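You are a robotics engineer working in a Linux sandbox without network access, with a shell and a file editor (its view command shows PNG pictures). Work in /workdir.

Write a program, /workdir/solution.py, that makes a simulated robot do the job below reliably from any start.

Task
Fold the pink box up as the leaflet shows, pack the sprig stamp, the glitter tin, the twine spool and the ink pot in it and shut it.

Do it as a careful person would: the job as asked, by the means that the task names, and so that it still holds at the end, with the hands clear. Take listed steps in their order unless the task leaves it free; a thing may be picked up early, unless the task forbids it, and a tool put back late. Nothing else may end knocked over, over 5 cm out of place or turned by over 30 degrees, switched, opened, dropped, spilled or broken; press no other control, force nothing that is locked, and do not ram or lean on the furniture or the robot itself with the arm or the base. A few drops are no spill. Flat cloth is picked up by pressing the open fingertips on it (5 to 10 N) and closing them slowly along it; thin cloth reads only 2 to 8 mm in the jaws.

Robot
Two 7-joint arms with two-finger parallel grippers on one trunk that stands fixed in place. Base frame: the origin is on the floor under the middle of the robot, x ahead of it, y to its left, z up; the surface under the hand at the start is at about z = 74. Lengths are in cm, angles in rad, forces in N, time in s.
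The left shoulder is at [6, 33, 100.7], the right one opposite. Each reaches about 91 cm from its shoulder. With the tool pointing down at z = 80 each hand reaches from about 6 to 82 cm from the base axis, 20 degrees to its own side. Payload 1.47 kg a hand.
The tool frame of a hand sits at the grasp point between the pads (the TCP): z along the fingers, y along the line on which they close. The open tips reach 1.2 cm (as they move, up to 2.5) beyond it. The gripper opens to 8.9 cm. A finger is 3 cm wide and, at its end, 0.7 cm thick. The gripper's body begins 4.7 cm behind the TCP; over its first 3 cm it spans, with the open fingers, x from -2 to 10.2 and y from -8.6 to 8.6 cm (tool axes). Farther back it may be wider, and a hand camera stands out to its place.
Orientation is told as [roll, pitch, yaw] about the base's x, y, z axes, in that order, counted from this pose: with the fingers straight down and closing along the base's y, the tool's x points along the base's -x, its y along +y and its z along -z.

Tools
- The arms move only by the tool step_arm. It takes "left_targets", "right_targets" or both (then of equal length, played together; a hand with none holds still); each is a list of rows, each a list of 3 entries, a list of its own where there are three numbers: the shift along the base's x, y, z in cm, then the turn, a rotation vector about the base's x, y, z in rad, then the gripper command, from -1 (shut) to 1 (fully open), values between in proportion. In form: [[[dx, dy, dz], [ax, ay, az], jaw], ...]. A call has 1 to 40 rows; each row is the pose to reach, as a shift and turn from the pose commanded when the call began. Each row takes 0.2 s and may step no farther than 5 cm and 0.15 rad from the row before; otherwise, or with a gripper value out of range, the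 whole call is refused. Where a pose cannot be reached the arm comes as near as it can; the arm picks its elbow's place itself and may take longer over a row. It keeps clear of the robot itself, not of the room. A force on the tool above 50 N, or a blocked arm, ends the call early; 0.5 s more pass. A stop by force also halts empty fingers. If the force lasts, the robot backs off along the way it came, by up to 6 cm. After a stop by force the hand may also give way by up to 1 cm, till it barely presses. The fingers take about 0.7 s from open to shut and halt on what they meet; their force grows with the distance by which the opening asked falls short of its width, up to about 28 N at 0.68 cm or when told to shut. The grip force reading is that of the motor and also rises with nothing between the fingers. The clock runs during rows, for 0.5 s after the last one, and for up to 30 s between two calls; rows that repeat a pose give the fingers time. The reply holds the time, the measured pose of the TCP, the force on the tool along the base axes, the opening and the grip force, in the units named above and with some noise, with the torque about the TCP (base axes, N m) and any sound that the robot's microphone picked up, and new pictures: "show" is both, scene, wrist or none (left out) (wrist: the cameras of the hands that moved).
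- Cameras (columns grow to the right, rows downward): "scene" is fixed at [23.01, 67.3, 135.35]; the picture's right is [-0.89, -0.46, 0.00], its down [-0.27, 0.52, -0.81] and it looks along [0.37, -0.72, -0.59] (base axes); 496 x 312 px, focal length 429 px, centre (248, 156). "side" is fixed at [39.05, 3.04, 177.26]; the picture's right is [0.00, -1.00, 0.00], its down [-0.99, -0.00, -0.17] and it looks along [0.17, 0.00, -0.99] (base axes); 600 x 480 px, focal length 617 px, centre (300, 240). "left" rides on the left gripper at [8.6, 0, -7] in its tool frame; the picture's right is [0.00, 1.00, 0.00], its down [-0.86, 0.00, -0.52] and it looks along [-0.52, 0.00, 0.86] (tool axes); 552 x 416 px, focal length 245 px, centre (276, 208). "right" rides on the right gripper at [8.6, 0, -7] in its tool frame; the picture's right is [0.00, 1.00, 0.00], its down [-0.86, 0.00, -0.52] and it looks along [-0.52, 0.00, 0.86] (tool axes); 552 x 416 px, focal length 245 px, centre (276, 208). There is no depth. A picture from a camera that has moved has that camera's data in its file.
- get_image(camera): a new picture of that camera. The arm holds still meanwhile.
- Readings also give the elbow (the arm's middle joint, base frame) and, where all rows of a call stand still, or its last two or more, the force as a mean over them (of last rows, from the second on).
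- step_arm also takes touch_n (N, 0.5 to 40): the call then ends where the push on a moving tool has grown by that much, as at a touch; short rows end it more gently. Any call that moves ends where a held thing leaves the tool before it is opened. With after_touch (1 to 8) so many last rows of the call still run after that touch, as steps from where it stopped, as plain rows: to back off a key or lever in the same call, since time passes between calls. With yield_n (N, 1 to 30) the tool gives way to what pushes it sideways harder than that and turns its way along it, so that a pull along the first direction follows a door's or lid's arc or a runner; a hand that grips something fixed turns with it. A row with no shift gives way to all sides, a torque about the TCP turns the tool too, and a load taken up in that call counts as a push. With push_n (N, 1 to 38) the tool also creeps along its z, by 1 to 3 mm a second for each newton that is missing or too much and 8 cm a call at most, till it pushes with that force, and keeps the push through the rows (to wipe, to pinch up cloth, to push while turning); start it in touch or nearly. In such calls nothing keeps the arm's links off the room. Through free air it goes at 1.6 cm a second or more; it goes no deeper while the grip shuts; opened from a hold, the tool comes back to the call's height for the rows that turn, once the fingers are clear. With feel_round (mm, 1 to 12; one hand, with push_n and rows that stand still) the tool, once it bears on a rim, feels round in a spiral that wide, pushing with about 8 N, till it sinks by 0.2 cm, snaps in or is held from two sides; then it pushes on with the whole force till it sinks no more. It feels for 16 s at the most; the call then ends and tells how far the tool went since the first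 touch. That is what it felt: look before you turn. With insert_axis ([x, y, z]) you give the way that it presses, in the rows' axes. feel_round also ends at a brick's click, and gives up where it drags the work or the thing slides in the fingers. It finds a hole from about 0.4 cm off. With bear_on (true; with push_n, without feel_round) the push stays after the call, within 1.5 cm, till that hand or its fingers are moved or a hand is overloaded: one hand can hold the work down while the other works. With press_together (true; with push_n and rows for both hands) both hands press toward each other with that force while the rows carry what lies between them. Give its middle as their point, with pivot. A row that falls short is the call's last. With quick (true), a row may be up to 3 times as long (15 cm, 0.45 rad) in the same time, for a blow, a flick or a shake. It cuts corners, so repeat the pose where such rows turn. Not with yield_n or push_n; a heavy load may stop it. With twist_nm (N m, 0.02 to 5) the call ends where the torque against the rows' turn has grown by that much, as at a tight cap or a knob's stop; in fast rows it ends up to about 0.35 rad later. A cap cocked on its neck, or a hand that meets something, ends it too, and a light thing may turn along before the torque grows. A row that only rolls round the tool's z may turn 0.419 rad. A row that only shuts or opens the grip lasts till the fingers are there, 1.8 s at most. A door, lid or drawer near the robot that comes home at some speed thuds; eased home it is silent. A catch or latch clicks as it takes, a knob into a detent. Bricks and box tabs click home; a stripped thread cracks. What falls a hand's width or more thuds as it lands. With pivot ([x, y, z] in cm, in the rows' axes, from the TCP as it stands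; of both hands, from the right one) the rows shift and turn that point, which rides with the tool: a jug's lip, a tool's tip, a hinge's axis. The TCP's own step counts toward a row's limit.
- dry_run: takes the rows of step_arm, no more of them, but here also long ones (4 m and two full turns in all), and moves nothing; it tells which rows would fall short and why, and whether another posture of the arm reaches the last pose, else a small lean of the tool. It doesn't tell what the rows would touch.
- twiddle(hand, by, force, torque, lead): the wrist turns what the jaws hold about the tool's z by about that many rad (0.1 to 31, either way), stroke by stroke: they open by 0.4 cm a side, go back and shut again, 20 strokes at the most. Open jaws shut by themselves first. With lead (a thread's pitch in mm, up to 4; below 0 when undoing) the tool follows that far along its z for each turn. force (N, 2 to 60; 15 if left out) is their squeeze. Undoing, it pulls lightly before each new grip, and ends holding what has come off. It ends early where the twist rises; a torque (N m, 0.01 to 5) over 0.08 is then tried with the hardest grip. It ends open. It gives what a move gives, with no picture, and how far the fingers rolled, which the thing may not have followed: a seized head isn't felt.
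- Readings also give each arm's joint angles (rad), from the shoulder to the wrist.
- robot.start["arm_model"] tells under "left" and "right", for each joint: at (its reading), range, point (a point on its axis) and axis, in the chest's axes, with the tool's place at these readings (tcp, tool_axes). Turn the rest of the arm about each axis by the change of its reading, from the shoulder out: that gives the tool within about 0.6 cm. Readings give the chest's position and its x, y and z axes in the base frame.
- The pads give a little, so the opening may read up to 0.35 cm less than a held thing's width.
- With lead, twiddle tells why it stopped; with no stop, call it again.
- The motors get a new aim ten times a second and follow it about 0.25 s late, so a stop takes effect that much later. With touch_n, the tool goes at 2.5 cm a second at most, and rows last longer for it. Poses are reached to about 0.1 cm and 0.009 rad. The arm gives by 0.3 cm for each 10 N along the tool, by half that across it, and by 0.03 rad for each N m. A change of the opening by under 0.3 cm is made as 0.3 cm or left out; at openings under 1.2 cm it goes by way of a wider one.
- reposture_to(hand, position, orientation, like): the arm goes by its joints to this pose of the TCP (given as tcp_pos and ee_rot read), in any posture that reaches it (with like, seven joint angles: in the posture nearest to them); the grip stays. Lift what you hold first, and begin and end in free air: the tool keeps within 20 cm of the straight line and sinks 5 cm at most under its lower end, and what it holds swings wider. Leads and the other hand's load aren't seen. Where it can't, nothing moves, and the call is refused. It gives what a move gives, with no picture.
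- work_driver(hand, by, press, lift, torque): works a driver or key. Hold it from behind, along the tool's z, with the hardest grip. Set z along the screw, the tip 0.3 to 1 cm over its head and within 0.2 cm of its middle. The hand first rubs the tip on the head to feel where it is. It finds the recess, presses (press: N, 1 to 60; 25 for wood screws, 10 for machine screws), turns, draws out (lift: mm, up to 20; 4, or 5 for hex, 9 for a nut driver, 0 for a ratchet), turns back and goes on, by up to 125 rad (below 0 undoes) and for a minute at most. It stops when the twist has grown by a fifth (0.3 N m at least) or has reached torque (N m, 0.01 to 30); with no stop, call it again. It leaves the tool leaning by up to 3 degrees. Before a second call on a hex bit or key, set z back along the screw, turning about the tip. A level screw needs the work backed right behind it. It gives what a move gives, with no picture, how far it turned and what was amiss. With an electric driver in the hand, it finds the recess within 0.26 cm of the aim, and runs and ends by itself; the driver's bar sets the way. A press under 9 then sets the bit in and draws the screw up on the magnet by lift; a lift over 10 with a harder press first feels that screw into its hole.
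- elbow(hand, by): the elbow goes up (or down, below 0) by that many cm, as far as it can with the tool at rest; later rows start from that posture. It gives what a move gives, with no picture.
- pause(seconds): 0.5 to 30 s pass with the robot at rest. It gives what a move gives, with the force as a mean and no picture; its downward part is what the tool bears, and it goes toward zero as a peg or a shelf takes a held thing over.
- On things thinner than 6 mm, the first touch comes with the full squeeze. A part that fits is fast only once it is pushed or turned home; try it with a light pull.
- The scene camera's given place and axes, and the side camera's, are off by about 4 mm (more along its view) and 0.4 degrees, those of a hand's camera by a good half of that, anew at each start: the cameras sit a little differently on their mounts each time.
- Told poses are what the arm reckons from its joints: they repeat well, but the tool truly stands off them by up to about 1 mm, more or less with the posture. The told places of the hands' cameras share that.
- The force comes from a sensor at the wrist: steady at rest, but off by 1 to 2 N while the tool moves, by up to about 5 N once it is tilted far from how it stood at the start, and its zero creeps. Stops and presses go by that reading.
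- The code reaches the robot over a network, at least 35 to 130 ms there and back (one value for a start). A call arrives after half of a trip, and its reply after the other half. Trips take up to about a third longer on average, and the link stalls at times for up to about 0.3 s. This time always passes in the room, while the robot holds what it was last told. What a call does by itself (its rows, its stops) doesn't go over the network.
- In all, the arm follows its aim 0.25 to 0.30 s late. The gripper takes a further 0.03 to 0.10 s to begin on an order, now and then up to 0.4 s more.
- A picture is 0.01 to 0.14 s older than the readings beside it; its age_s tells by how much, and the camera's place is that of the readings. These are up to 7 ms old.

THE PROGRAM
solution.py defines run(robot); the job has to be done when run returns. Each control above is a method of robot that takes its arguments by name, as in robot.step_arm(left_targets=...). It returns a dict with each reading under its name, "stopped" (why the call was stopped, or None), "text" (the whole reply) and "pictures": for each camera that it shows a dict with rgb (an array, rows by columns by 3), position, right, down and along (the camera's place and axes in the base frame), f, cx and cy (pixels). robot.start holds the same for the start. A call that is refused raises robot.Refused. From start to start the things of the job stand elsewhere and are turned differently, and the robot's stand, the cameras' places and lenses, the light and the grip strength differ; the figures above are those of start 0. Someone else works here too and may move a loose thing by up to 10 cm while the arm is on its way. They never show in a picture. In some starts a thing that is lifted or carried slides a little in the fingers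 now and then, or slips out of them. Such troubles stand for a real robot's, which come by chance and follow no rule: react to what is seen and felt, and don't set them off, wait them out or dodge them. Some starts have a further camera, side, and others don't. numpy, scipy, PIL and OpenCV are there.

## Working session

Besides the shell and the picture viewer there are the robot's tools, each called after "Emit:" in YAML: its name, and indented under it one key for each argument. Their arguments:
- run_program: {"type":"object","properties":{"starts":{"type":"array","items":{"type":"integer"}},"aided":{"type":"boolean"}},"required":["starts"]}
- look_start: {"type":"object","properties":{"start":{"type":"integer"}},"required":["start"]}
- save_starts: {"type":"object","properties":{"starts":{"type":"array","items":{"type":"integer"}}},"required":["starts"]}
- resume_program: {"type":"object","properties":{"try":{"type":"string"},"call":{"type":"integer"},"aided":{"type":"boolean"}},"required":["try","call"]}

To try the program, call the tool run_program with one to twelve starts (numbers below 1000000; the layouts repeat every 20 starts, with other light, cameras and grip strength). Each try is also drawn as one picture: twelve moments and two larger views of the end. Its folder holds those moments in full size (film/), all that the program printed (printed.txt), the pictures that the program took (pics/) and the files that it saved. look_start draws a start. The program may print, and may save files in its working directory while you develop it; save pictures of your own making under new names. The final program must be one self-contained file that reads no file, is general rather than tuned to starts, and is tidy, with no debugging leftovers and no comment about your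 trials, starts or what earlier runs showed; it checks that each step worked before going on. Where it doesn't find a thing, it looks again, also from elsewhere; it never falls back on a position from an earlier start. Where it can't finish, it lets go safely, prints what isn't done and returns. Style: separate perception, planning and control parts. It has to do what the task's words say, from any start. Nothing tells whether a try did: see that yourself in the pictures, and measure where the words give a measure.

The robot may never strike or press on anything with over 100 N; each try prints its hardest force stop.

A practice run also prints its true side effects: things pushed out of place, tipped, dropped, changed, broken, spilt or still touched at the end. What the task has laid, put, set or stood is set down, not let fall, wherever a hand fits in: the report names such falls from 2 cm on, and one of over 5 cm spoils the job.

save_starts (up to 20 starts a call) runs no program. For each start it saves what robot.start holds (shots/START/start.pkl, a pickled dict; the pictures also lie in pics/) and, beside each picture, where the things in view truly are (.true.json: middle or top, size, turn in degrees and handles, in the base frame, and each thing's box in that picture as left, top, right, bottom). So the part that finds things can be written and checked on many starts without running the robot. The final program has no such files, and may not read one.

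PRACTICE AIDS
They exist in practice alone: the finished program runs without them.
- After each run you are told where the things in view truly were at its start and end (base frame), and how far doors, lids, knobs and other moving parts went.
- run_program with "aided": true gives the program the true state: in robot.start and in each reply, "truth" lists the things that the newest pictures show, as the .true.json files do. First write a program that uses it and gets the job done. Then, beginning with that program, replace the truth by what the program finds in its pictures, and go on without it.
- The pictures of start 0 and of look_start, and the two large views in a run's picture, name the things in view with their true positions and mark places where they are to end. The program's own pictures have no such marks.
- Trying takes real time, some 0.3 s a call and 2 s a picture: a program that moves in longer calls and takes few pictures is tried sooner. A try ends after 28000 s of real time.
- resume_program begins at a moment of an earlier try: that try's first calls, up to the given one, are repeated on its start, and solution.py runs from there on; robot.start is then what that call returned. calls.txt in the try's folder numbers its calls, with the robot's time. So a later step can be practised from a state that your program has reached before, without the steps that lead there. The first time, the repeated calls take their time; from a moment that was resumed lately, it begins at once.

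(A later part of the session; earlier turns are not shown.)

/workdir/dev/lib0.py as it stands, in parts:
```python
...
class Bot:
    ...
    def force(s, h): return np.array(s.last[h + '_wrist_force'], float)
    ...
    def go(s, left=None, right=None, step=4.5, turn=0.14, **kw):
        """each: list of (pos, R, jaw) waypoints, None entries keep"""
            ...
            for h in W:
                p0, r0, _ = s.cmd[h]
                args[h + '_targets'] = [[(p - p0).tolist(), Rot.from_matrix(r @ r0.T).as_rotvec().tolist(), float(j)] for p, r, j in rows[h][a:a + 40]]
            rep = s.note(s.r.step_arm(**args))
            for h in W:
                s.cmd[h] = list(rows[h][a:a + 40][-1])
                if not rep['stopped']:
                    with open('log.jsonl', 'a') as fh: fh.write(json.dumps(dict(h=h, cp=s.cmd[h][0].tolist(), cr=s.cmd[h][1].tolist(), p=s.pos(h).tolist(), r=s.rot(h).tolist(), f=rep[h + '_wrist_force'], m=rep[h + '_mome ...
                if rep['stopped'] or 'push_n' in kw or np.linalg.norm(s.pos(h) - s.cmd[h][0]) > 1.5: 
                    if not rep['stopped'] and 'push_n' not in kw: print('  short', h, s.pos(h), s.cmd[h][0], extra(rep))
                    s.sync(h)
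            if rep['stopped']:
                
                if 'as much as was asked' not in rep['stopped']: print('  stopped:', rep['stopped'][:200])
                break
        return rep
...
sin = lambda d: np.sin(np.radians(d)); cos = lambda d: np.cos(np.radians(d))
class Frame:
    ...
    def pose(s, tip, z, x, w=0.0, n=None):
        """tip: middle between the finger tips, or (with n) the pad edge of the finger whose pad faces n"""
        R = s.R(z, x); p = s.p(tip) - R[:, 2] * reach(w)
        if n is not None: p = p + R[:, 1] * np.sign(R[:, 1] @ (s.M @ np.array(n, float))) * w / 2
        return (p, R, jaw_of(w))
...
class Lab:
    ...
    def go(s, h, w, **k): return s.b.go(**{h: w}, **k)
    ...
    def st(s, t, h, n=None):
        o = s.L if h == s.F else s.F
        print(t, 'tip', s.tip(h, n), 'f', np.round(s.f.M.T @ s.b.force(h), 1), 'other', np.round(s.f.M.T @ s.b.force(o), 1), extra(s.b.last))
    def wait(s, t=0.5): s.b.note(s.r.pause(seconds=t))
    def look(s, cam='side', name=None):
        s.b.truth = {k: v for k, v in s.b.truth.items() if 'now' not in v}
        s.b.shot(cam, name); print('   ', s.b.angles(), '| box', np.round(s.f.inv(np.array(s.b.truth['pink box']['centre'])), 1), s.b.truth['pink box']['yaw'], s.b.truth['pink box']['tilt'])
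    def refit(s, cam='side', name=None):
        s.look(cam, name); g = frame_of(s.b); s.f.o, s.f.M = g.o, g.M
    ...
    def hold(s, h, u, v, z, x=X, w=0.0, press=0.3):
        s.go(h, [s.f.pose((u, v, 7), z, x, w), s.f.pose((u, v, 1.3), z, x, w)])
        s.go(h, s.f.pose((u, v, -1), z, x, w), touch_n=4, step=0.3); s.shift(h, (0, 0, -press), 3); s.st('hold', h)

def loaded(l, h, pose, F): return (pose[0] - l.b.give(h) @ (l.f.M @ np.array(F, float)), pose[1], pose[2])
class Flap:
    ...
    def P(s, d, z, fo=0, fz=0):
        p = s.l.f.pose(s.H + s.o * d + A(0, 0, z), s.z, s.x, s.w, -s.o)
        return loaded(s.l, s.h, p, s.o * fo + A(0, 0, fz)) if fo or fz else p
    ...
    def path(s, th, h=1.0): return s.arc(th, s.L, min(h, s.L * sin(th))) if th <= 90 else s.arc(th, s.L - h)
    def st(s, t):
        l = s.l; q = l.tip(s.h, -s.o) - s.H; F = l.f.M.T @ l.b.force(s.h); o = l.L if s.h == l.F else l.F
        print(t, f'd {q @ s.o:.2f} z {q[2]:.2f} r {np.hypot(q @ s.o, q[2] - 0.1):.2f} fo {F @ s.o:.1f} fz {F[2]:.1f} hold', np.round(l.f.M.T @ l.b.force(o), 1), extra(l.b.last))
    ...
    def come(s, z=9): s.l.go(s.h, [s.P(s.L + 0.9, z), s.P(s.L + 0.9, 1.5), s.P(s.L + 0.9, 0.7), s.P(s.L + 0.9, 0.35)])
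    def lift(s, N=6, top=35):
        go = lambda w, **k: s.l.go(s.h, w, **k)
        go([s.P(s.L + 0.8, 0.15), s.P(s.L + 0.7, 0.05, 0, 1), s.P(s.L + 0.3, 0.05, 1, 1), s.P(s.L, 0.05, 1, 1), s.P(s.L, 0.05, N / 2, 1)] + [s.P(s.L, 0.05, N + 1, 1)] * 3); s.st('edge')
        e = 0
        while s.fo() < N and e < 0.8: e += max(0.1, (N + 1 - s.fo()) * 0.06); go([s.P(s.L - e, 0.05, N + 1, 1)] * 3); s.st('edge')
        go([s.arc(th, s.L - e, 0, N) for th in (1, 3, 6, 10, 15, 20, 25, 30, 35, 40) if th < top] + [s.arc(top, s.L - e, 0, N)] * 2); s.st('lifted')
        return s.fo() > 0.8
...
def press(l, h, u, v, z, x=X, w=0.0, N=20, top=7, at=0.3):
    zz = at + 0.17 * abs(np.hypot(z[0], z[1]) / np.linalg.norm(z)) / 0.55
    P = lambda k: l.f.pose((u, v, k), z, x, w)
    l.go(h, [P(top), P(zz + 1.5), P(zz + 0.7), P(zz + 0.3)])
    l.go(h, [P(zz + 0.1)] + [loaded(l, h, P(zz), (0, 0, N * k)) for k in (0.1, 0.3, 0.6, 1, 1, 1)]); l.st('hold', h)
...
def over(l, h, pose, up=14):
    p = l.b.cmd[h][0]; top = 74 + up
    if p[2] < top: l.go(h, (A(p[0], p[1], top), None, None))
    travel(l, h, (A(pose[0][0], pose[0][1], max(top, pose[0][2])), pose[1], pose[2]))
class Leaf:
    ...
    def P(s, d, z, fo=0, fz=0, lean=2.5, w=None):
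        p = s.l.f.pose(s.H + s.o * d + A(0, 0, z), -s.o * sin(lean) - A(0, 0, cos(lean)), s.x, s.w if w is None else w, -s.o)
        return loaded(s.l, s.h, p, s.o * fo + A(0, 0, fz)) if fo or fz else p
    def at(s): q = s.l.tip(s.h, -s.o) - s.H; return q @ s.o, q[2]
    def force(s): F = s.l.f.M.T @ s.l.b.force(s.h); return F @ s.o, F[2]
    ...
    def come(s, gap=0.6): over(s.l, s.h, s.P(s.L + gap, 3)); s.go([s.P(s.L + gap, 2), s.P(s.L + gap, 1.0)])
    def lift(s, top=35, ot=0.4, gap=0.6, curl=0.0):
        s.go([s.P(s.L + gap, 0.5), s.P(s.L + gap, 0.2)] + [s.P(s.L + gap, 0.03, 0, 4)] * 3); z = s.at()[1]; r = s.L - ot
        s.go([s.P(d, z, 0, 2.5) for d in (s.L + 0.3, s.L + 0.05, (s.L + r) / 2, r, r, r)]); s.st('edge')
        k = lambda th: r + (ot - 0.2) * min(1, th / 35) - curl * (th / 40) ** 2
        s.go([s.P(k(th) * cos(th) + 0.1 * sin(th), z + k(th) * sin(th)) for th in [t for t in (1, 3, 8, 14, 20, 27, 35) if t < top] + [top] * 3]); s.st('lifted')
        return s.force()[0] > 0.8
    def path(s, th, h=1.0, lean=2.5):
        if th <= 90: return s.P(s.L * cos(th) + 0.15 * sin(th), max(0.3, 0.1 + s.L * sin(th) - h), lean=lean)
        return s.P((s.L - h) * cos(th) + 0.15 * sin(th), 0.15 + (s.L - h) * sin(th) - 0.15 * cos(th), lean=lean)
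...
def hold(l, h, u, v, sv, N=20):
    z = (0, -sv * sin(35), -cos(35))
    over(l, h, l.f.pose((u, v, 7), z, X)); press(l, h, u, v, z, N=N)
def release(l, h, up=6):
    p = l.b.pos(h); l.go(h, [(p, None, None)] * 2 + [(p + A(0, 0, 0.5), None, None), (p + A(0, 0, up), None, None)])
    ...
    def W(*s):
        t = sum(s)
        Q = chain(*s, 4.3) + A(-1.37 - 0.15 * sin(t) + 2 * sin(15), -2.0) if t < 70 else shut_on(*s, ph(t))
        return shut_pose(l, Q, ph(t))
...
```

Emit:
resume_program:
  try: "035_start1"
  call: 149
  aided: true

```text
start 1: the program ran to its end; ended at 304 s after 17 calls; force stops 0; side effects: none; picture: runs/036_start1/film.png
truly, at the start (base frame, cm): pink box middle [50.2, 6.5, 74.1], turned 174.0 degrees; sprig stamp middle [46.7, -33.4, 75.1], turned 28.0 degrees; pink box inside top [50.2, 6.4, 74.3], turned 174.0 degrees; glitter tin middle [70.8, 35.1, 75.0], turned -50.0 degrees; twine spool middle [65.7, -11.8, 75.0], turned -30.0 degrees; ink pot middle [83.6, 27.0, 75.0], turned -155.0 degrees; pink box left lid wing middle [57.9, -15.0, 74.1], turned to 0.0 degrees (shut 90.0, open 0.0); pink box lid flap middle [47.1, -23.1, 74.1], turned to 0.0 degrees (shut 90.0, open 0.0); pink box lid middle [48.1, -13.7, 74.1], turned to 0.0 degrees (shut 90.0, open 0.0); pink box right front ear middle [40.5, 18.3, 74.1], turned to -0.0 degrees (shut 90.0, open 0.0); pink box inner wall middle [51.9, 22.0, 74.1], turned to 0.0 degrees (shut 90.0, open 0.0); pink box left back ear middle [60.0, -4.9, 74.1], turned to 0.0 degrees (shut 90.0, open 0.0); pink box wall top middle [51.6, 19.5, 74.1], turned to -0.0 degrees (shut 90.0, open 0.0); pink box front wall middle [51.3, 16.9, 74.1], turned to -0.0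 degrees (shut 90.0, open 0.0); pink box back wall middle [49.1, -3.8, 74.1], turned to -0.0 degrees (shut 90.0, open 0.0); pink box right lid wing middle [38.2, -12.9, 74.1], turned to 0.0 degrees (shut 90.0, open 0.0)
truly, at the end (base frame, cm): pink box middle [49.7, 6.4, 74.2], turned 175.0 degrees; sprig stamp middle [46.7, -33.4, 75.1], turned 28.0 degrees; pink box inside top [49.7, 6.2, 74.3], turned 175.0 degrees; glitter tin middle [70.8, 35.1, 75.0], turned -50.0 degrees; twine spool middle [65.7, -11.8, 75.0], turned -30.0 degrees; ink pot middle [83.6, 27.0, 75.0], turned -155.0 degrees; pink box wall top middle [50.4, 14.2, 78.7], turned to 90.3 degrees (shut 90.0, open 0.0); pink box inner wall middle [50.3, 13.8, 76.4], turned to 88.8 degrees (shut 90.0, open 0.0); pink box front wall middle [50.4, 14.5, 76.4], turned to 89.3 degrees (shut 90.0, open 0.0); pink box right front ear middle [44.6, 14.7, 76.4], turned to 89.6 degrees (shut 90.0, open 0.0); pink box left front ear middle [56.2, 13.7, 76.4], turned to 89.6 degrees (shut 90.0, open 0.0); pink box right side middle [41.1, 7.1, 76.4], turned to 89.2 degrees (shut 90.0, open 0.0); pink box left side middle [58.4, 5.7, 76.4], turned to 89.2 degrees (shut 90.0, open 0.0); pink box lid flap middle [47.2, -23.3, 74.2], turned to 0.0 degrees (shut 90.0, open 0.0); pink box lid middle [48.0, -13.9, 74.1], turned to 0.1 degrees (shut 90.0, open 0.0); pink box left lid wing middle [57.9, -15.0, 74.2], turned to 0.0 degrees (shut 90.0, open 0.0)
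truly, parts that move: pink box left lid wing turns from 90 (shut) to 0 (open) degrees: 0 at the start, 0 to 0 on the way, 0 at the end; pink box lid flap turns from 90 (shut) to 0 (open) degrees: 0 at the start, 0 to 0 on the way, 0 at the end; pink box lid turns from 90 (shut) to 0 (open) degrees: 0 at the start, 0 to 0.1 on the way, 0.1 at the end; pink box right front ear turns from 90 (shut) to 0 (open) degrees: -0 at the start, -0 to 89.6 on the way, 89.6 at the end; pink box inner wall turns from 90 (shut) to 0 (open) degrees: 0 at the start, 0 to 108.7 on the way, 88.8 at the end; pink box left back ear turns from 90 (shut) to 0 (open) degrees: 0 at the start, 0 to 90.8 on the way, 89.4 at the end; pink box wall top turns from 90 (shut) to 0 (open) degrees: -0 at the start, -0 to 90.3 on the way, 90.3 at the end; pink box front wall turns from 90 (shut) to 0 (open) degrees: -0 at the start, -0 to 89.8 on the way, 89.3 at the end
    wall_top=72 inner_wall=107 front_wall=90 Rfront_ear=90 Rback_ear=90 Lback_ear=89 Rside=88 Lside=88 | box [-0.   0.   0.1] 175.0 0
3 tip [ 0.   -7.5   4.98] f [-1.3 -1.4  4. ] other [0.  0.  0.1] 
    wall_top=72 inner_wall=106 front_wall=90 Rfront_ear=90 Rside=88 Lside=88 Rback_ear=90 Lback_ear=89 | box [-0.   0.   0.2] 175.0 0
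8 tip [ 0.01 -7.48  4.94] f [-1.  -0.8  7.5] other [-0.  -0.1  0. ] 
    wall_top=74 inner_wall=104 front_wall=90 Rfront_ear=90 Rside=88 Lside=88 Rback_ear=90 Lback_ear=89 | box [-0.   0.   0.2] 175.0 0
14 tip [-0.02 -7.44  4.88] f [ 0.9  0.1 11.8] other [0.  0.  0.1] heard: click, click
    wall_top=80 inner_wall=99 front_wall=90 Rfront_ear=90 Rside=89 Lside=89 Rback_ear=90 Lback_ear=89 | box [-0.   0.   0.2] 175.0 0
20 tip [-0.02 -7.45  4.87] f [ 0.8 -0.7 16.4] other [ 0.   0.  -0.1] 
    wall_top=80 inner_wall=99 front_wall=90 Rfront_ear=90 Rside=89 Lside=89 Rback_ear=90 Lback_ear=89 | box [-0.   0.   0.2] 175.0 0
28 tip [-0.02 -7.43  4.83] f [-0.3 -0.7 23.4] other [-0.  -0.3  0.1] 
    wall_top=83 inner_wall=96 front_wall=90 Rfront_ear=90 Rside=89 Lside=89 Rback_ear=90 Lback_ear=89 | box [-0.   0.   0.2] 175.0 0
  short left [50.96 13.4  81.16] [50.33 13.89 79.53] 
36 tip [-0.03 -7.41  4.74] f [ 0.8  0.1 29.7] other [-0.  -0.2  0.1] 
    wall_top=90 inner_wall=89 front_wall=90 Rfront_ear=90 Rside=89 Lside=89 Rback_ear=90 Lback_ear=89 | box [-0.   0.   0.2] 175.0 0
  short left [50.33 13.91 84.53] [50.96 13.4  86.16] 
    wall_top=90 inner_wall=89 front_wall=89 Rfront_ear=90 Rside=89 Lside=89 Rback_ear=90 | box [-0.7 -0.3  0.2] 175.0 0
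time_s: 303.6
left_tcp_pos: [50.33, 13.91, 84.53]
left_ee_rot: [0.0, -0.002, -0.093]
left_wrist_force: [0.1, 0.7, 0.4]
left_moment: [-0.11, 0.02, -0.01]
left_opening: 0.0
left_grasp_force: 22.5
left_joint angles: [-0.637, 0.436, 1.101, 2.136, -0.518, 0.866, -2.457]
left_elbow: [20.49, 37.9, 126.21]
right_tcp_pos: [48.13, -18.71, 89.21]
right_ee_rot: [0.004, 0.002, 1.478]
right_wrist_force: [0.1, 0.5, 0.1]
right_moment: [-0.07, 0.01, 0.0]
right_opening: 8.87
right_grasp_force: 0.1
right_joint angles: [0.099, 0.016, 0.229, 2.25, -0.005, 0.88, 1.993]
right_elbow: [11.38, -31.29, 129.91]
left joints allow a turn about the tool's z of: [0.873, -5.76]
chest position: [-0.02, 0.02, 100.7]
chest axes: [[1.0, 0.0, 0.0], [0.0, 1.0, 0.0], [0.0, 0.0, 1.0]]
```

```bash
cd /workdir
tail -3 runs/036_start1/calls.txt
cat > dev/top.py <<'E'
import json,glob,numpy as np,pickle,cv2,sys
from PIL import Image,ImageDraw
ims=[]
for s in map(int,sys.argv[1:]):
    S=pickle.load(open(f'shots/{s}/start.pkl','rb')); k=3.6
    Y,X=np.meshgrid(np.arange(55,-55,-1/k),np.arange(105,15,-1/k))
    acc=np.zeros(X.shape+(3,)); got=np.zeros(X.shape,bool)
    for c in ('left','right','side','scene'):
        if c not in S['pictures']: continue
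        p=S['pictures'][c]; P=np.stack([X,Y,X*0+74.1],-1)-p['position']; d=P@p['along']
        x=(p['cx']-.5+p['f']*(P@p['right'])/d); y=(p['cy']-.5+p['f']*(P@p['down'])/d); h,w=p['rgb'].shape[:2]
        ok=(d>0)&(x>0)&(x<w-1)&(y>0)&(y<(h-1 if c in('side','scene') else 225))&~got
        if c=='left': ok&=Y>0
        im=cv2.remap(np.asarray(p['rgb'],np.uint8),x.astype('f4'),y.astype('f4'),cv2.INTER_LINEAR)
        acc[ok]=im[ok]; got|=ok
    im=Image.fromarray(acc.astype('u1')); d=ImageDraw.Draw(im); d.text((2,2),str(s),fill=(255,255,0),font_size=18)
    for x in range(20,105,10):
        for y in range(-50,51,10): d.ellipse([(55-y)*k-1,(105-x)*k-1,(55-y)*k+1,(105-x)*k+1],fill=(0,0,255))
    ims.append(np.array(im))
while len(ims)%4: ims.append(ims[0]*0)
Image.fromarray(np.vstack([np.hstack(ims[i:i+4]) for i in range(0,len(ims),4)])).save('v/m.png')
E
python3 dev/top.py $(seq 0 19)
```

```text
164 301.9 s get_image
165 303.6 s step_arm
166 303.7 s get_image
```

View /workdir/v/m.png

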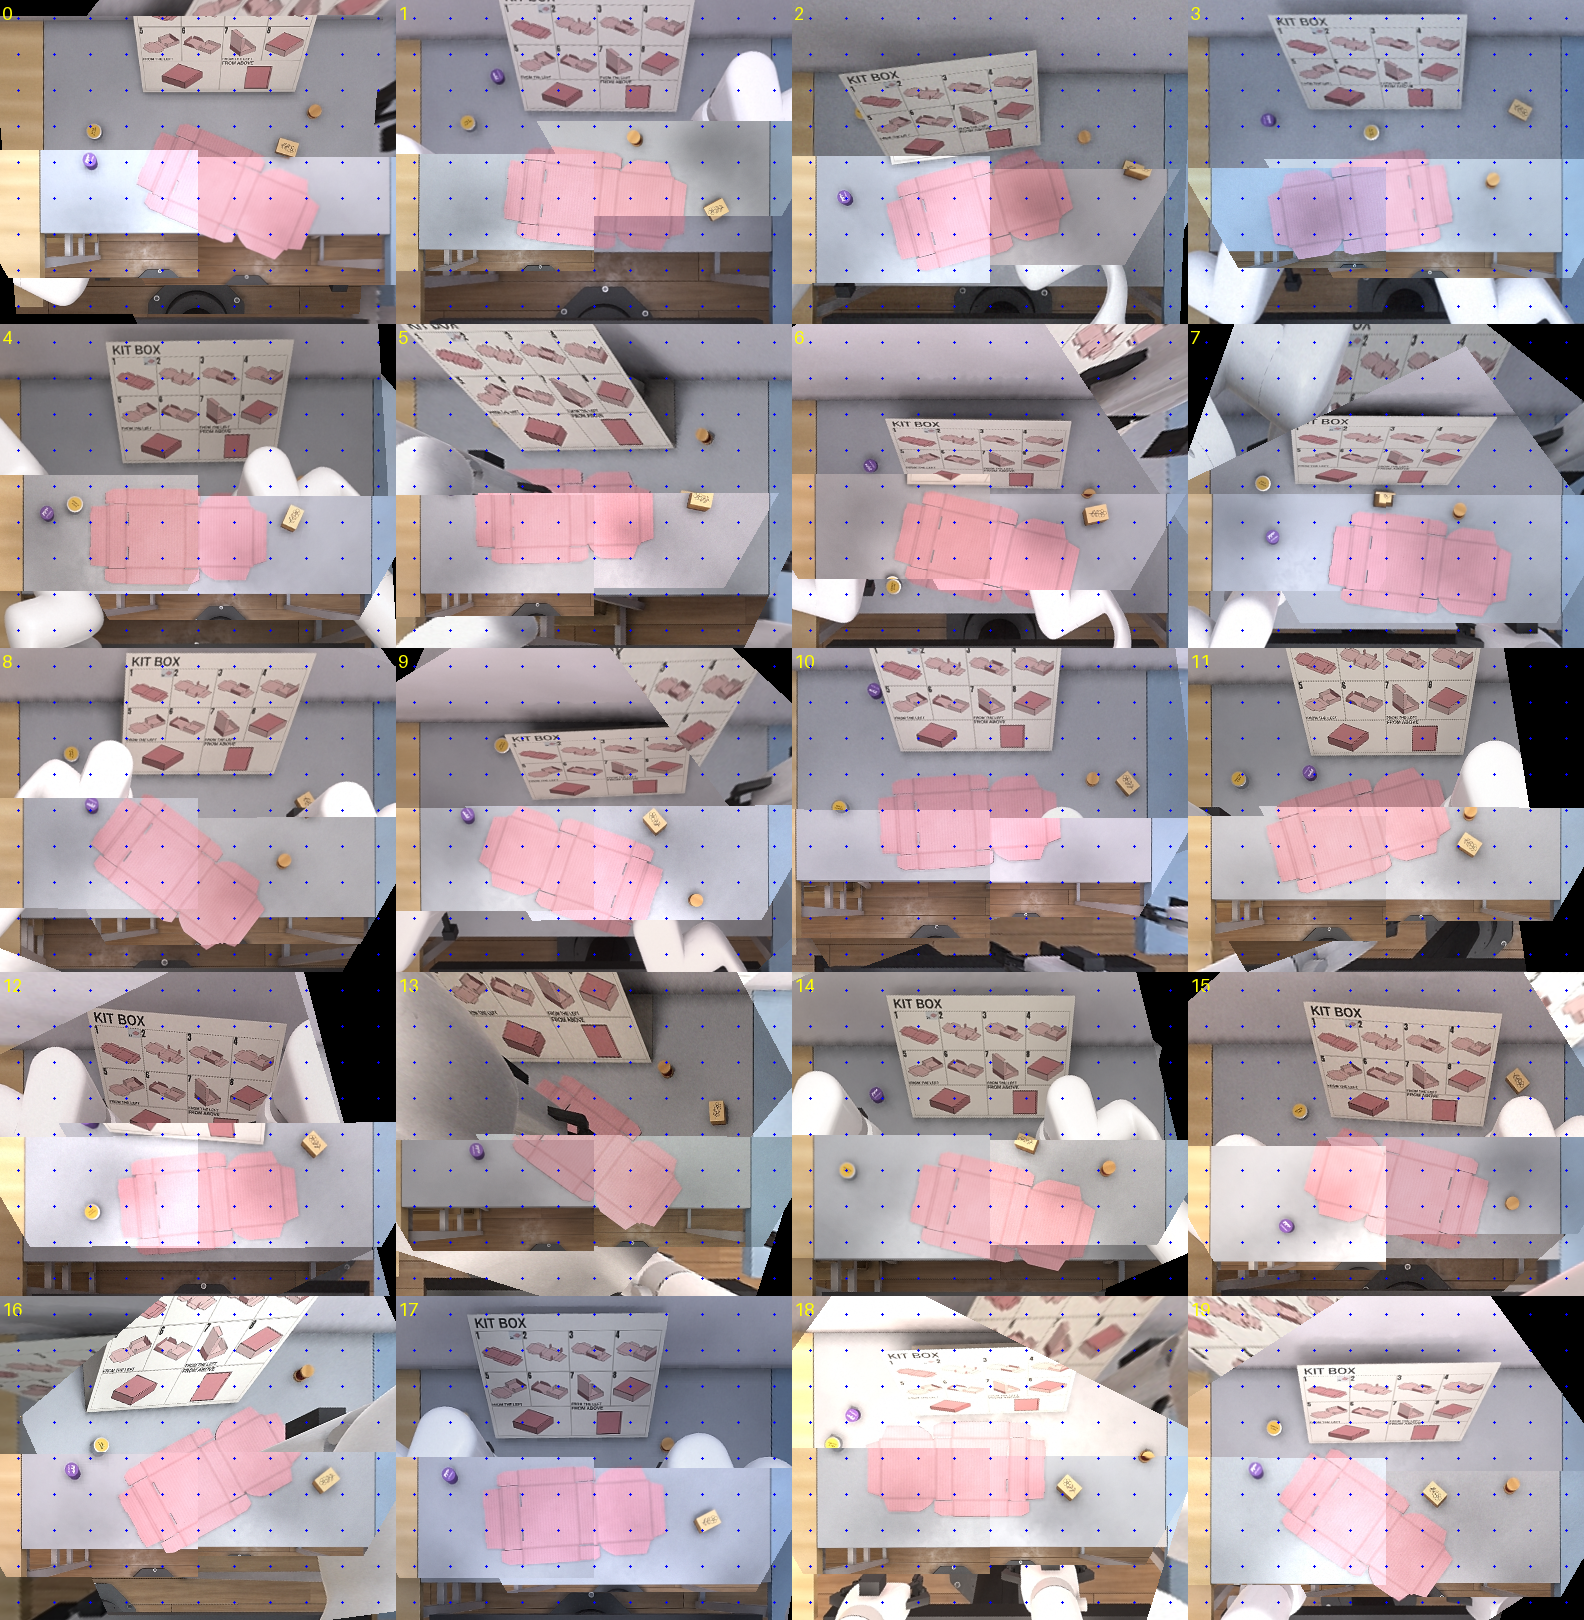

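```bash
cd /workdir
cat > dev/e17.py <<'E'
def run(robot):
    l = Lab(robot); b, f, F, L, go = l.b, l.f, l.F, l.L, l.go
    l.refit()
    over(l, L, f.pose((0, 34, 12), DN, (0, 1, 0), 8.89))
    hold(l, F, 0, 17, -1, 25)
    for su, Ns in ((-1, (7, 10, 13)), (1, (7, 10, 13))):
        s = Leaf(l, L, (su * 8.2, 23.8), (su, 0), 3.7, (0, 1, 0))
        s.come(); l.refit(L, 'w%d' % su)
        for N in Ns:
            s.go([s.P(s.L + 0.6, 0.5), s.P(s.L + 0.6, 0.2)] + [s.P(s.L + 0.6, 0.03, 0, 4)] * 3); z = s.at()[1]
            r = s.L - 0.1
            s.go([s.P(d, z, 0, 2.5) for d in (s.L + 0.3, s.L + 0.05, r, r, r)]); s.st('edge')
            while s.force()[0] < N - 0.7 and r > s.L - 1.8:
                r -= min(0.35, max(0.1, (N - s.force()[0]) / 15)); s.go([s.P(r, z, 0, 2.5)] * 3); s.st('edge %.2f' % r)
            d = s.at()[0]; k = lambda th: r + (d - 0.25 - r) * min(1, th / 45)
            for seg in ((1, 3, 6, 10), (15, 20), (27, 35, 45)):
                s.go([s.P(k(th) * cos(th) + 0.1 * sin(th), z + k(th) * sin(th)) for th in seg + seg[-1:] * 2]); s.st('lift %d' % seg[-1])
            ok = s.force()[0] > 1; l.look(L)
            s.go([s.P(s.L + 0.7, 3), s.P(s.L + 0.7, 1)]); l.refit(L)
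            if ok: break
E
sed -i 's/np.linalg.norm(s.pos(h) - s.cmd\[h\]\[0\]) > 1.5: /np.linalg.norm(s.pos(h) - s.cmd[h][0] - s.give(h) @ s.force(h)) > 1.5: /' dev/lib0.py
cat dev/lib0.py dev/e17.py > solution.py
```

```text
(no output)
```

Emit:
resume_program:
  try: "036_start1"
  call: 165
  aided: true

```text
start 1: the program ran to its end; ended at 396 s after 70 calls; force stops 0; side effects: kit box lid is still touched; picture: runs/037_start1/film.png
truly, at the start (base frame, cm): pink box middle [50.2, 6.5, 74.1], turned 174.0 degrees; sprig stamp middle [46.7, -33.4, 75.1], turned 28.0 degrees; pink box inside top [50.2, 6.4, 74.3], turned 174.0 degrees; glitter tin middle [70.8, 35.1, 75.0], turned -50.0 degrees; twine spool middle [65.7, -11.8, 75.0], turned -30.0 degrees; ink pot middle [83.6, 27.0, 75.0], turned -155.0 degrees; pink box left lid wing middle [57.9, -15.0, 74.1], turned to 0.0 degrees (shut 90.0, open 0.0); pink box lid flap middle [47.1, -23.1, 74.1], turned to 0.0 degrees (shut 90.0, open 0.0); pink box lid middle [48.1, -13.7, 74.1], turned to 0.0 degrees (shut 90.0, open 0.0); pink box right front ear middle [40.5, 18.3, 74.1], turned to -0.0 degrees (shut 90.0, open 0.0); pink box inner wall middle [51.9, 22.0, 74.1], turned to 0.0 degrees (shut 90.0, open 0.0); pink box left back ear middle [60.0, -4.9, 74.1], turned to 0.0 degrees (shut 90.0, open 0.0); pink box wall top middle [51.6, 19.5, 74.1], turned to -0.0 degrees (shut 90.0, open 0.0); pink box front wall middle [51.3, 16.9, 74.1], turned to -0.0 degrees (shut 90.0, open 0.0); pink box back wall middle [49.1, -3.8, 74.1], turned to -0.0 degrees (shut 90.0, open 0.0); pink box right lid wing middle [38.2, -12.9, 74.1], turned to 0.0 degrees (shut 90.0,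 open 0.0)
truly, at the end (base frame, cm): pink box middle [50.0, 6.2, 74.2], turned 173.0 degrees; sprig stamp middle [46.7, -33.4, 75.1], turned 28.0 degrees; pink box inside top [50.0, 6.1, 74.3], turned 173.0 degrees; glitter tin middle [70.8, 35.1, 75.0], turned -50.0 degrees; twine spool middle [65.7, -11.8, 75.0], turned -30.0 degrees; ink pot middle [83.6, 27.0, 75.0], turned -155.0 degrees; pink box left lid wing middle [57.3, -15.4, 74.3], turned to 4.2 degrees (shut 90.0, open 0.0); pink box lid middle [47.5, -13.9, 74.1], turned to 0.0 degrees (shut 90.0, open 0.0); pink box back wall middle [48.7, -4.1, 74.1], turned to -0.0 degrees (shut 90.0, open 0.0); pink box right back ear middle [42.9, -0.8, 76.4], turned to 90.2 degrees (shut 90.0, open 0.0); pink box left back ear middle [55.1, -2.3, 76.4], turned to 89.4 degrees (shut 90.0, open 0.0); pink box lid flap middle [46.3, -23.3, 74.2], turned to 0.0 degrees (shut 90.0, open 0.0); pink box right lid wing middle [37.6, -13.0, 74.2], turned to 0.1 degrees (shut 90.0, open 0.0); pink box right side middle [41.4, 7.3, 76.4], turned to 89.1 degrees (shut 90.0, open 0.0); pink box left side middle [58.6, 5.2, 76.4], turned to 89.1 degrees (shut 90.0, open 0.0); pink box inner wall middle [50.9, 13.7, 76.4], turned to 88.8 degrees (shut 90.0, open 0.0)
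truly, parts that move: pink box left lid wing turns from 90 (shut) to 0 (open) degrees: 0 at the start, 0 to 16.5 on the way, 4.2 at the end; pink box lid flap turns from 90 (shut) to 0 (open) degrees: 0 at the start, 0 to 0 on the way, 0 at the end; pink box lid turns from 90 (shut) to 0 (open) degrees: 0 at the start, 0 to 0.1 on the way, 0 at the end; pink box right front ear turns from 90 (shut) to 0 (open) degrees: -0 at the start, -0 to 89.6 on the way, 89.6 at the end; pink box inner wall turns from 90 (shut) to 0 (open) degrees: 0 at the start, 0 to 107 on the way, 88.8 at the end; pink box left back ear turns from 90 (shut) to 0 (open) degrees: 0 at the start, 0 to 89.4 on the way, 89.4 at the end; pink box wall top turns from 90 (shut) to 0 (open) degrees: -0 at the start, -0 to 90.3 on the way, 90.3 at the end; pink box front wall turns from 90 (shut) to 0 (open) degrees: -0 at the start, -0 to 89.8 on the way, 89.3 at the end
 [-0.1 -0.   0.2] 175.0 0
    Rback_ear=90 Lback_ear=89 Rside=89 Lside=89 inner_wall=89 | box [-0.1 -0.   0.2] 175.0 0
edge d 4.36 z -0.08 fo 13.2 fz 9.1 other [-1.  -0.  21.8] 
lift 10 d 3.68 z 0.53 fo 0.1 fz -0.3 other [-1.7 -0.4 22.3] 
lift 20 d 3.63 z 1.22 fo 0.0 fz -0.3 other [-1.7 -0.4 22.3] 
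lift 45 d 3.00 z 2.83 fo 0.0 fz -0.3 other [-1.5 -0.5 22.2] 
    Rback_ear=90 Lback_ear=89 Rside=89 Lside=89 inner_wall=89 | box [-0.1 -0.   0.2] 175.0 0
    Rback_ear=90 Lback_ear=89 Rside=89 Lside=89 inner_wall=89 | box [-0.1 -0.   0.2] 175.0 0
    Rback_ear=90 Lback_ear=89 Rside=89 Lside=89 inner_wall=89 | box [-0.1 -0.   0.2] 175.0 0
edge d 3.62 z 0.06 fo 4.1 fz 0.1 other [-1.7 -0.6 22.4] 
edge 3.40 d 3.57 z 0.11 fo 7.6 fz -0.5 other [-1.9 -0.6 22.5] 
lift 10 d 3.46 z 0.63 fo 6.1 fz -1.5 other [-2.1 -0.5 22.6] 
lift 20 d 3.07 z 1.14 fo -0.2 fz -0.4 other [-2.  -0.5 22.4] 
lift 45 d 2.37 z 2.35 fo -0.2 fz -0.1 other [-2.1 -0.6 22.4] 
    Rback_ear=90 Lback_ear=89 Rside=89 Lside=89 inner_wall=89 | box [0.1 0.1 0.2] 175.0 0
    Rback_ear=90 Lback_ear=89 Rside=89 Lside=89 inner_wall=89 | box [0.1 0.1 0.2] 175.0 0
edge d 3.63 z 0.03 fo 2.4 fz 2.3 other [-2.1 -0.3 22.5] 
edge 3.25 d 3.55 z 0.10 fo 8.3 fz -0.5 other [-2.6 -0.7 22.9] 
edge 3.14 d 3.53 z 0.13 fo 8.9 fz -0.4 other [-3.  -0.8 22.9] 
edge 3.04 d 3.48 z 0.15 fo 9.8 fz -0.6 other [-3.6 -0.9 23.3] 
lift 10 d 3.37 z 0.65 fo 7.9 fz -2.3 other [-3.7 -1.1 23.3] 
lift 20 d 2.87 z 1.09 fo -0.2 fz -0.2 other [-3.5 -0.7 22.9] 
lift 45 d 2.30 z 2.31 fo -0.0 fz -0.1 other [-3.5 -0.6 22.9] 
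    Rback_ear=90 Lback_ear=89 Rside=89 Lside=89 inner_wall=89 | box [0.  0.  0.2] 174.0 0
    Rback_ear=90 Lback_ear=89 Rside=89 Lside=89 inner_wall=89 | box [0.  0.  0.2] 174.0 0
edge d 3.69 z 0.05 fo 4.3 fz 0.2 other [-3.7 -0.7 23.1] 
edge 3.25 d 3.62 z 0.16 fo 8.7 fz 0.2 other [-4.  -0.7 23.4] 
edge 2.96 d 3.48 z 0.23 fo 11.0 fz -0.1 other [-4.6 -1.  23.5] 
edge 2.83 d 3.42 z 0.21 fo 11.1 fz -0.6 other [-5.  -1.2 23.7] 
edge 2.70 d 3.34 z 0.24 fo 11.8 fz -0.9 other [-5.9 -1.4 24.1] 
edge 2.60 d 3.27 z 0.25 fo 12.5 fz -0.7 other [-6.3 -1.6 24.3] 
lift 10 d 3.20 z 0.67 fo 11.3 fz -1.8 other [-6.4 -1.7 24.4] 
lift 20 d 3.11 z 1.09 fo 9.4 fz -2.8 other [-6.5 -1.6 24.3] 
lift 45 d 2.09 z 2.12 fo -0.3 fz -0.4 other [-5.8 -1.1 23.5] 
    Llid_wing=4 Rback_ear=90 Lback_ear=89 Rside=89 Lside=89 inner_wall=89 | box [0.2 0.1 0.2] 173.0 0
    Llid_wing=4 Rback_ear=90 Lback_ear=89 Rside=89 Lside=89 inner_wall=89 | box [0.2 0.1 0.2] 173.0 0
```

```bash
cd /workdir; cat > dev/pr.sh <<'E'
#!/bin/bash
d=$(ls -d runs/* | tail -1); cut -c1-230 $d/printed.txt | sed 's/[RL]\(back\|front\)_ear=[0-9]* //g; s/[RL]side=[0-9]* //g; s/\(wall_top\|inner_wall\|front_wall\)=[0-9]* //g'
E
chmod +x dev/pr.sh; dev/pr.sh | head -40
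```

```text
    | box [-0.  -0.   0.2] 175.0 0
hold tip [-0.08 16.99  0.43] f [-1.6 -0.3 22.1] other [-0.4 -0.1 -0.3] 
    | box [-0.  -0.   0.2] 175.0 0
edge d 4.35 z -0.13 fo 12.5 fz 6.7 other [-1.2 -0.1 21.7] 
lift 10 d 3.65 z 0.57 fo 0.1 fz 0.0 other [-1.7 -0.6 22.1] 
lift 20 d 3.59 z 1.26 fo -0.2 fz -0.4 other [-1.7 -0.5 22.1] 
lift 45 d 2.99 z 2.83 fo -0.1 fz -0.4 other [-1.6 -0.4 21.9] 
    | box [-0.  -0.   0.2] 175.0 0
    | box [-0.  -0.   0.2] 175.0 0
edge d 4.37 z -0.17 fo 13.0 fz 9.4 other [-1.1 -0.2 21.5] 
lift 10 d 3.73 z 0.45 fo 0.1 fz 0.0 other [-1.7 -0.6 22.1] 
lift 20 d 3.70 z 1.13 fo 0.1 fz -0.1 other [-1.7 -0.6 22.1] 
lift 45 d 3.06 z 2.70 fo 0.0 fz -0.3 other [-1.6 -0.5 22. ] 
    | box [-0.1 -0.   0.2] 175.0 0
    | box [-0.1 -0.   0.2] 175.0 0
edge d 4.36 z -0.08 fo 13.2 fz 9.1 other [-1.  -0.  21.8] 
lift 10 d 3.68 z 0.53 fo 0.1 fz -0.3 other [-1.7 -0.4 22.3] 
lift 20 d 3.63 z 1.22 fo 0.0 fz -0.3 other [-1.7 -0.4 22.3] 
lift 45 d 3.00 z 2.83 fo 0.0 fz -0.3 other [-1.5 -0.5 22.2] 
    | box [-0.1 -0.   0.2] 175.0 0
    | box [-0.1 -0.   0.2] 175.0 0
    | box [-0.1 -0.   0.2] 175.0 0
edge d 3.62 z 0.06 fo 4.1 fz 0.1 other [-1.7 -0.6 22.4] 
edge 3.40 d 3.57 z 0.11 fo 7.6 fz -0.5 other [-1.9 -0.6 22.5] 
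lift 10 d 3.46 z 0.63 fo 6.1 fz -1.5 other [-2.1 -0.5 22.6] 
lift 20 d 3.07 z 1.14 fo -0.2 fz -0.4 other [-2.  -0.5 22.4] 
lift 45 d 2.37 z 2.35 fo -0.2 fz -0.1 other [-2.1 -0.6 22.4] 
    | box [0.1 0.1 0.2] 175.0 0
    | box [0.1 0.1 0.2] 175.0 0
edge d 3.63 z 0.03 fo 2.4 fz 2.3 other [-2.1 -0.3 22.5] 
edge 3.25 d 3.55 z 0.10 fo 8.3 fz -0.5 other [-2.6 -0.7 22.9] 
edge 3.14 d 3.53 z 0.13 fo 8.9 fz -0.4 other [-3.  -0.8 22.9] 
edge 3.04 d 3.48 z 0.15 fo 9.8 fz -0.6 other [-3.6 -0.9 23.3] 
lift 10 d 3.37 z 0.65 fo 7.9 fz -2.3 other [-3.7 -1.1 23.3] 
lift 20 d 2.87 z 1.09 fo -0.2 fz -0.2 other [-3.5 -0.7 22.9] 
lift 45 d 2.30 z 2.31 fo -0.0 fz -0.1 other [-3.5 -0.6 22.9] 
    | box [0.  0.  0.2] 174.0 0
    | box [0.  0.  0.2] 174.0 0
edge d 3.69 z 0.05 fo 4.3 fz 0.2 other [-3.7 -0.7 23.1] 
edge 3.25 d 3.62 z 0.16 fo 8.7 fz 0.2 other [-4.  -0.7 23.4] 
```

```bash
cd /workdir
cat >> dev/lib0.py <<'E'
def wedge_pose(l, u, v, z, lean=45, w=8.89): return l.f.pose((u, v, z), (0, -sin(lean), -cos(lean)), X, w, (0, -1, 0))
def float_lid(l, top=27):
    F, L = l.F, l.L
    z = (0, sin(12), -cos(12)); over(l, F, l.f.pose((0, 4, 9), z, X)); press(l, F, 0, 4, z, N=15)
    s = Leaf(l, L, (0, 8.17), (0, 1), 23.5, X); s.come(); l.refit(L)
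    s.lift(top, 0.35, 0.6, 0.4); l.look(); l.wait(3)
    s.go([s.P(24.5, 10), s.P(25, 7)]); l.look(); release(l, F, 8); l.refit()
def lid_down(l, v=18, N=25):
    z = (0, sin(35), -cos(35)); P = lambda k: l.f.pose((0, v, k), z, X)
    l.go(l.F, [P(k) for k in (4, 3, 2.3, 1.7, 1.2, 0.8)] + [loaded(l, l.F, P(0.47), (0, 0, N * k)) for k in (0.2, 0.4, 0.6, 0.8, 1, 1, 1)]); l.st('lid down', l.F)
def start_wing(l, su):
    L = l.L; W = lambda d, z, v=24.3: wedge_pose(l, su * (8.2 + d + 1.55), v, z)
    over(l, L, W(2.5, 8, 29)); l.go(L, [W(2.5, 2, 29), W(2.5, 0.8, 29), W(2.5, 0.8), W(2.5, 0.8)]); l.st('under', L, (0, -1, 0))
    lid_down(l); l.st('on', L, (0, -1, 0)); l.look(L, 'w%d' % su)
    l.go(L, [W(3.1 * cos(th) + 0.15, 3.1 * sin(th) + 0.1 - 1.5) for th in (50, 58, 66, 66, 66)]); l.st('up', L, (0, -1, 0)); l.look(L); l.wait(2)
    l.go(L, [W(2.8, 0.9), W(4.3, 1.2), W(4.3, 6, 28)]); release(l, l.F, 4); l.refit()
def start_flap(l):
    L = l.L; W = lambda d, z, lean=45: wedge_pose(l, 0, 27.97 + d, z, lean)
    over(l, L, W(6, 8)); l.go(L, [W(6, 2), W(6, 0.8), W(2.3, 0.8), W(2.3, 0.8)]); l.st('under', L, (0, -1, 0))
    lid_down(l); l.st('on', L, (0, -1, 0)); l.look(L, 'f')
    l.go(L, [W(2.6 * cos(th) + 0.15, 2.6 * sin(th), ln) for th, ln in ((35, 45), (45, 42), (55, 38), (65, 35), (65, 35), (65, 35))]); l.st('up', L, (0, -1, 0)); l.look(L); l.wait(2)
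    l.go(L, [W(2.6, 1.2, 35), W(4.5, 1.2, 35), W(4.5, 6, 35)]); l.refit()
def fold_leaf(s, T, start=20, hold=12):
    l = s.l; over(l, s.h, s.P(s.L + 0.6, 6), 12); s.go([s.P(s.L + 0.6, 2), s.P(s.L + 0.6, 0.5)])
    ln = lambda th: 2.5 + 17 * min(1, max(0, th - 90) / 50)
    s.go([s.path(th, lean=ln(th)) for th in list(range(start, 100, 10)) + [100] * 2]); s.st('fold 100')
    s.go([s.path(th, lean=ln(th)) for th in list(range(110, T, 10)) + [T] * 3]); s.st('fold'); l.look(s.h); l.wait(hold)
    s.go([s.path(th, lean=20) for th in (140, 125, 110, 95)] + [s.P(1.5, 4, lean=15), s.P(1.5, 8, lean=10)]); l.refit(s.h)
E
cat > dev/e17.py <<'E'
def run(robot):
    l = Lab(robot); b, f, F, L, go = l.b, l.f, l.F, l.L, l.go
    l.refit()
    float_lid(l)
    over(l, L, wedge_pose(l, -12, 30, 10))
    over(l, F, f.pose((0, 18, 8), (0, sin(35), -cos(35)), X))
    for su in (-1, 1): start_wing(l, su)
    start_flap(l)
    fold_leaf(Leaf(l, L, (0, 27.97), (0, 1), 3.7, X, 4), 163)
    for su in (-1, 1): fold_leaf(Leaf(l, L, (su * 8.2, 23.8), (su, 0), 3.7, (0, 1, 0), 5), 158)
    release(l, F, 8); l.look()
E
cat dev/lib0.py dev/e17.py > solution.py
```

```text
(no output)
```

Emit:
resume_program:
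  try: "036_start1"
  call: 165
  aided: true

```text
start 1: the program ran to its end; ended at 466 s after 81 calls; force stops 0; side effects: none; picture: runs/038_start1/film.png
truly, at the start (base frame, cm): pink box middle [50.2, 6.5, 74.1], turned 174.0 degrees; sprig stamp middle [46.7, -33.4, 75.1], turned 28.0 degrees; pink box inside top [50.2, 6.4, 74.3], turned 174.0 degrees; glitter tin middle [70.8, 35.1, 75.0], turned -50.0 degrees; twine spool middle [65.7, -11.8, 75.0], turned -30.0 degrees; ink pot middle [83.6, 27.0, 75.0], turned -155.0 degrees; pink box left lid wing middle [57.9, -15.0, 74.1], turned to 0.0 degrees (shut 90.0, open 0.0); pink box lid flap middle [47.1, -23.1, 74.1], turned to 0.0 degrees (shut 90.0, open 0.0); pink box lid middle [48.1, -13.7, 74.1], turned to 0.0 degrees (shut 90.0, open 0.0); pink box right front ear middle [40.5, 18.3, 74.1], turned to -0.0 degrees (shut 90.0, open 0.0); pink box inner wall middle [51.9, 22.0, 74.1], turned to 0.0 degrees (shut 90.0, open 0.0); pink box left back ear middle [60.0, -4.9, 74.1], turned to 0.0 degrees (shut 90.0, open 0.0); pink box wall top middle [51.6, 19.5, 74.1], turned to -0.0 degrees (shut 90.0, open 0.0); pink box front wall middle [51.3, 16.9, 74.1], turned to -0.0 degrees (shut 90.0, open 0.0); pink box back wall middle [49.1, -3.8, 74.1], turned to -0.0 degrees (shut 90.0, open 0.0); pink box right lid wing middle [38.2, -12.9, 74.1], turned to 0.0 degrees (shut 90.0, open 0.0)
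truly, at the end (base frame, cm): pink box middle [49.8, 6.8, 74.2], turned 175.0 degrees; sprig stamp middle [46.7, -33.4, 75.1], turned 28.0 degrees; pink box inside top [49.8, 6.6, 74.3], turned 175.0 degrees; glitter tin middle [70.8, 35.1, 75.0], turned -50.0 degrees; twine spool middle [65.7, -11.8, 75.0], turned -30.0 degrees; ink pot middle [83.6, 27.0, 75.0], turned -155.0 degrees; pink box lid middle [48.1, -13.5, 74.1], turned to 0.0 degrees (shut 90.0, open 0.0); pink box left lid wing middle [58.0, -14.6, 74.2], turned to 0.1 degrees (shut 90.0, open 0.0); pink box back wall middle [49.0, -3.6, 74.2], turned to -0.0 degrees (shut 90.0, open 0.0); pink box right back ear middle [43.1, -0.5, 76.4], turned to 90.1 degrees (shut 90.0, open 0.0); pink box left back ear middle [55.3, -1.6, 76.4], turned to 89.4 degrees (shut 90.0, open 0.0); pink box lid flap middle [47.3, -22.9, 74.2], turned to 0.0 degrees (shut 90.0, open 0.0); pink box right lid wing middle [38.2, -12.9, 74.2], turned to 0.1 degrees (shut 90.0, open 0.0); pink box right side middle [41.2, 7.5, 76.4], turned to 89.1 degrees (shut 90.0, open 0.0); pink box left side middle [58.5, 6.0, 76.4], turned to 89.1 degrees (shut 90.0, open 0.0); pink box wall top middle [50.5, 14.6, 78.7], turned to 90.2 degrees (shut 90.0, open 0.0)
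truly, parts that move: pink box left lid wing turns from 90 (shut) to 0 (open) degrees: 0 at the start, 0 to 0.2 on the way, 0.1 at the end; pink box lid flap turns from 90 (shut) to 0 (open) degrees: 0 at the start, -0.1 to 1.1 on the way, 0 at the end; pink box lid turns from 90 (shut) to 0 (open) degrees: 0 at the start, 0 to 0.1 on the way, 0 at the end; pink box right front ear turns from 90 (shut) to 0 (open) degrees: -0 at the start, -0 to 89.6 on the way, 89.6 at the end; pink box inner wall turns from 90 (shut) to 0 (open) degrees: 0 at the start, 0 to 88.9 on the way, 88.9 at the end; pink box left back ear turns from 90 (shut) to 0 (open) degrees: 0 at the start, 0 to 89.4 on the way, 89.4 at the end; pink box wall top turns from 90 (shut) to 0 (open) degrees: -0 at the start, -0 to 90.3 on the way, 90.2 at the end; pink box front wall turns from 90 (shut) to 0 (open) degrees: -0 at the start, -0 to 89.3 on the way, 89.3 at the end
89 | box [ 0.1 -0.2  0.1] 175.0 0
up tip [-11.13  24.43   1.47] f [-0.5  0.2  0.7] other [-4.  -3.2 24.3] 
    Rback_ear=90 Lback_ear=89 lid_flap=1 Rside=89 Lside=89 inner_wall=89 | box [ 0.1 -0.2  0.2] 175.0 0
    Rback_ear=90 Lback_ear=89 lid_flap=1 Rside=89 Lside=89 inner_wall=89 | box [ 0.1 -0.2  0.2] 175.0 0
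under tip [12.23 24.49  0.73] f [-0.3  0.4  0.6] other [-0.1 -0.9  0.6] 
lid down tip [-0.   17.98  0.43] f [-1.9 -0.3 22.8] other [-0.3  0.   0.6] 
on tip [12.21 24.37  0.8 ] f [-0.3  0.   0.6] other [-1.9 -0.3 22.8] 
    Rback_ear=90 Lback_ear=89 lid_flap=1 Rside=89 Lside=89 inner_wall=89 | box [-0.   0.   0.1] 175.0 0
up tip [11.09 24.41  1.49] f [-0.2 -0.3  0.5] other [-1.9 -0.3 22.8] 
    Rback_ear=90 Lback_ear=89 lid_flap=1 Rside=89 Lside=89 inner_wall=89 | box [-0.   0.   0.1] 175.0 0
    Rback_ear=90 Lback_ear=89 lid_flap=1 Rside=89 Lside=89 inner_wall=89 | box [-0.  -0.1  0.2] 175.0 0
under tip [ 0.01 30.38  0.78] f [-0.3  0.5  0.8] other [-0.2 -0.7  0.5] 
lid down tip [-0.04 18.01  0.43] f [-1.8 -0.6 23.1] other [-0.3  0.4  0.4] 
on tip [-0.02 30.38  0.8 ] f [-0.3  0.4  0.4] other [-1.8 -0.6 23.1] 
    Rback_ear=90 Lback_ear=89 Rside=89 Lside=89 inner_wall=89 | box [-0.  -0.   0.1] 175.0 0
up tip [-0.03 29.33  2.4 ] f [-0.5  0.1  0.4] other [-1.8 -0.1 22.9] 
    Rback_ear=90 Lback_ear=89 Rside=89 Lside=89 inner_wall=89 | box [-0.  -0.   0.1] 175.0 0
    Rback_ear=90 Lback_ear=89 Rside=89 Lside=89 inner_wall=89 | box [-0.  -0.   0.1] 175.0 0
fold 100 d -0.20 z 2.86 fo 0.1 fz 0.1 other [-1.9 -0.2 23. ] 
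fold d -2.41 z 1.07 fo -0.2 fz -0.1 other [-1.9 -0.3 23. ] 
    Rback_ear=90 Lback_ear=89 Rside=89 Lside=89 inner_wall=89 | box [-0.   0.1  0.1] 175.0 0
    Rback_ear=90 Lback_ear=89 Rside=89 Lside=89 inner_wall=89 | box [-0.   0.1  0.2] 175.0 0
fold 100 d -0.27 z 2.78 fo 0.3 fz -0.6 other [-1.8 -0.3 22.9] 
fold d -2.45 z 1.25 fo 0.2 fz -0.6 other [-1.8 -0.2 22.9] 
    Rback_ear=90 Lback_ear=89 Rside=89 Lside=89 inner_wall=89 | box [-0.   0.1  0.2] 175.0 0
    Rback_ear=90 Lback_ear=89 Rside=89 Lside=89 inner_wall=89 | box [-0.   0.1  0.2] 175.0 0
fold 100 d -0.36 z 2.79 fo -0.2 fz -0.1 other [-1.8 -0.2 23.3] 
fold d -2.50 z 1.35 fo -0.2 fz 0.2 other [-1.7 -0.5 23.2] 
    Rback_ear=90 Lback_ear=89 Rside=89 Lside=89 inner_wall=89 | box [-0.   0.1  0.2] 175.0 0
    Rback_ear=90 Lback_ear=89 Rside=89 Lside=89 inner_wall=89 | box [-0.   0.1  0.2] 175.0 0
    Rback_ear=90 Lback_ear=89 Rside=89 Lside=89 wall_top=90 | box [-0.1 -0.   0.2] 175.0 0
```

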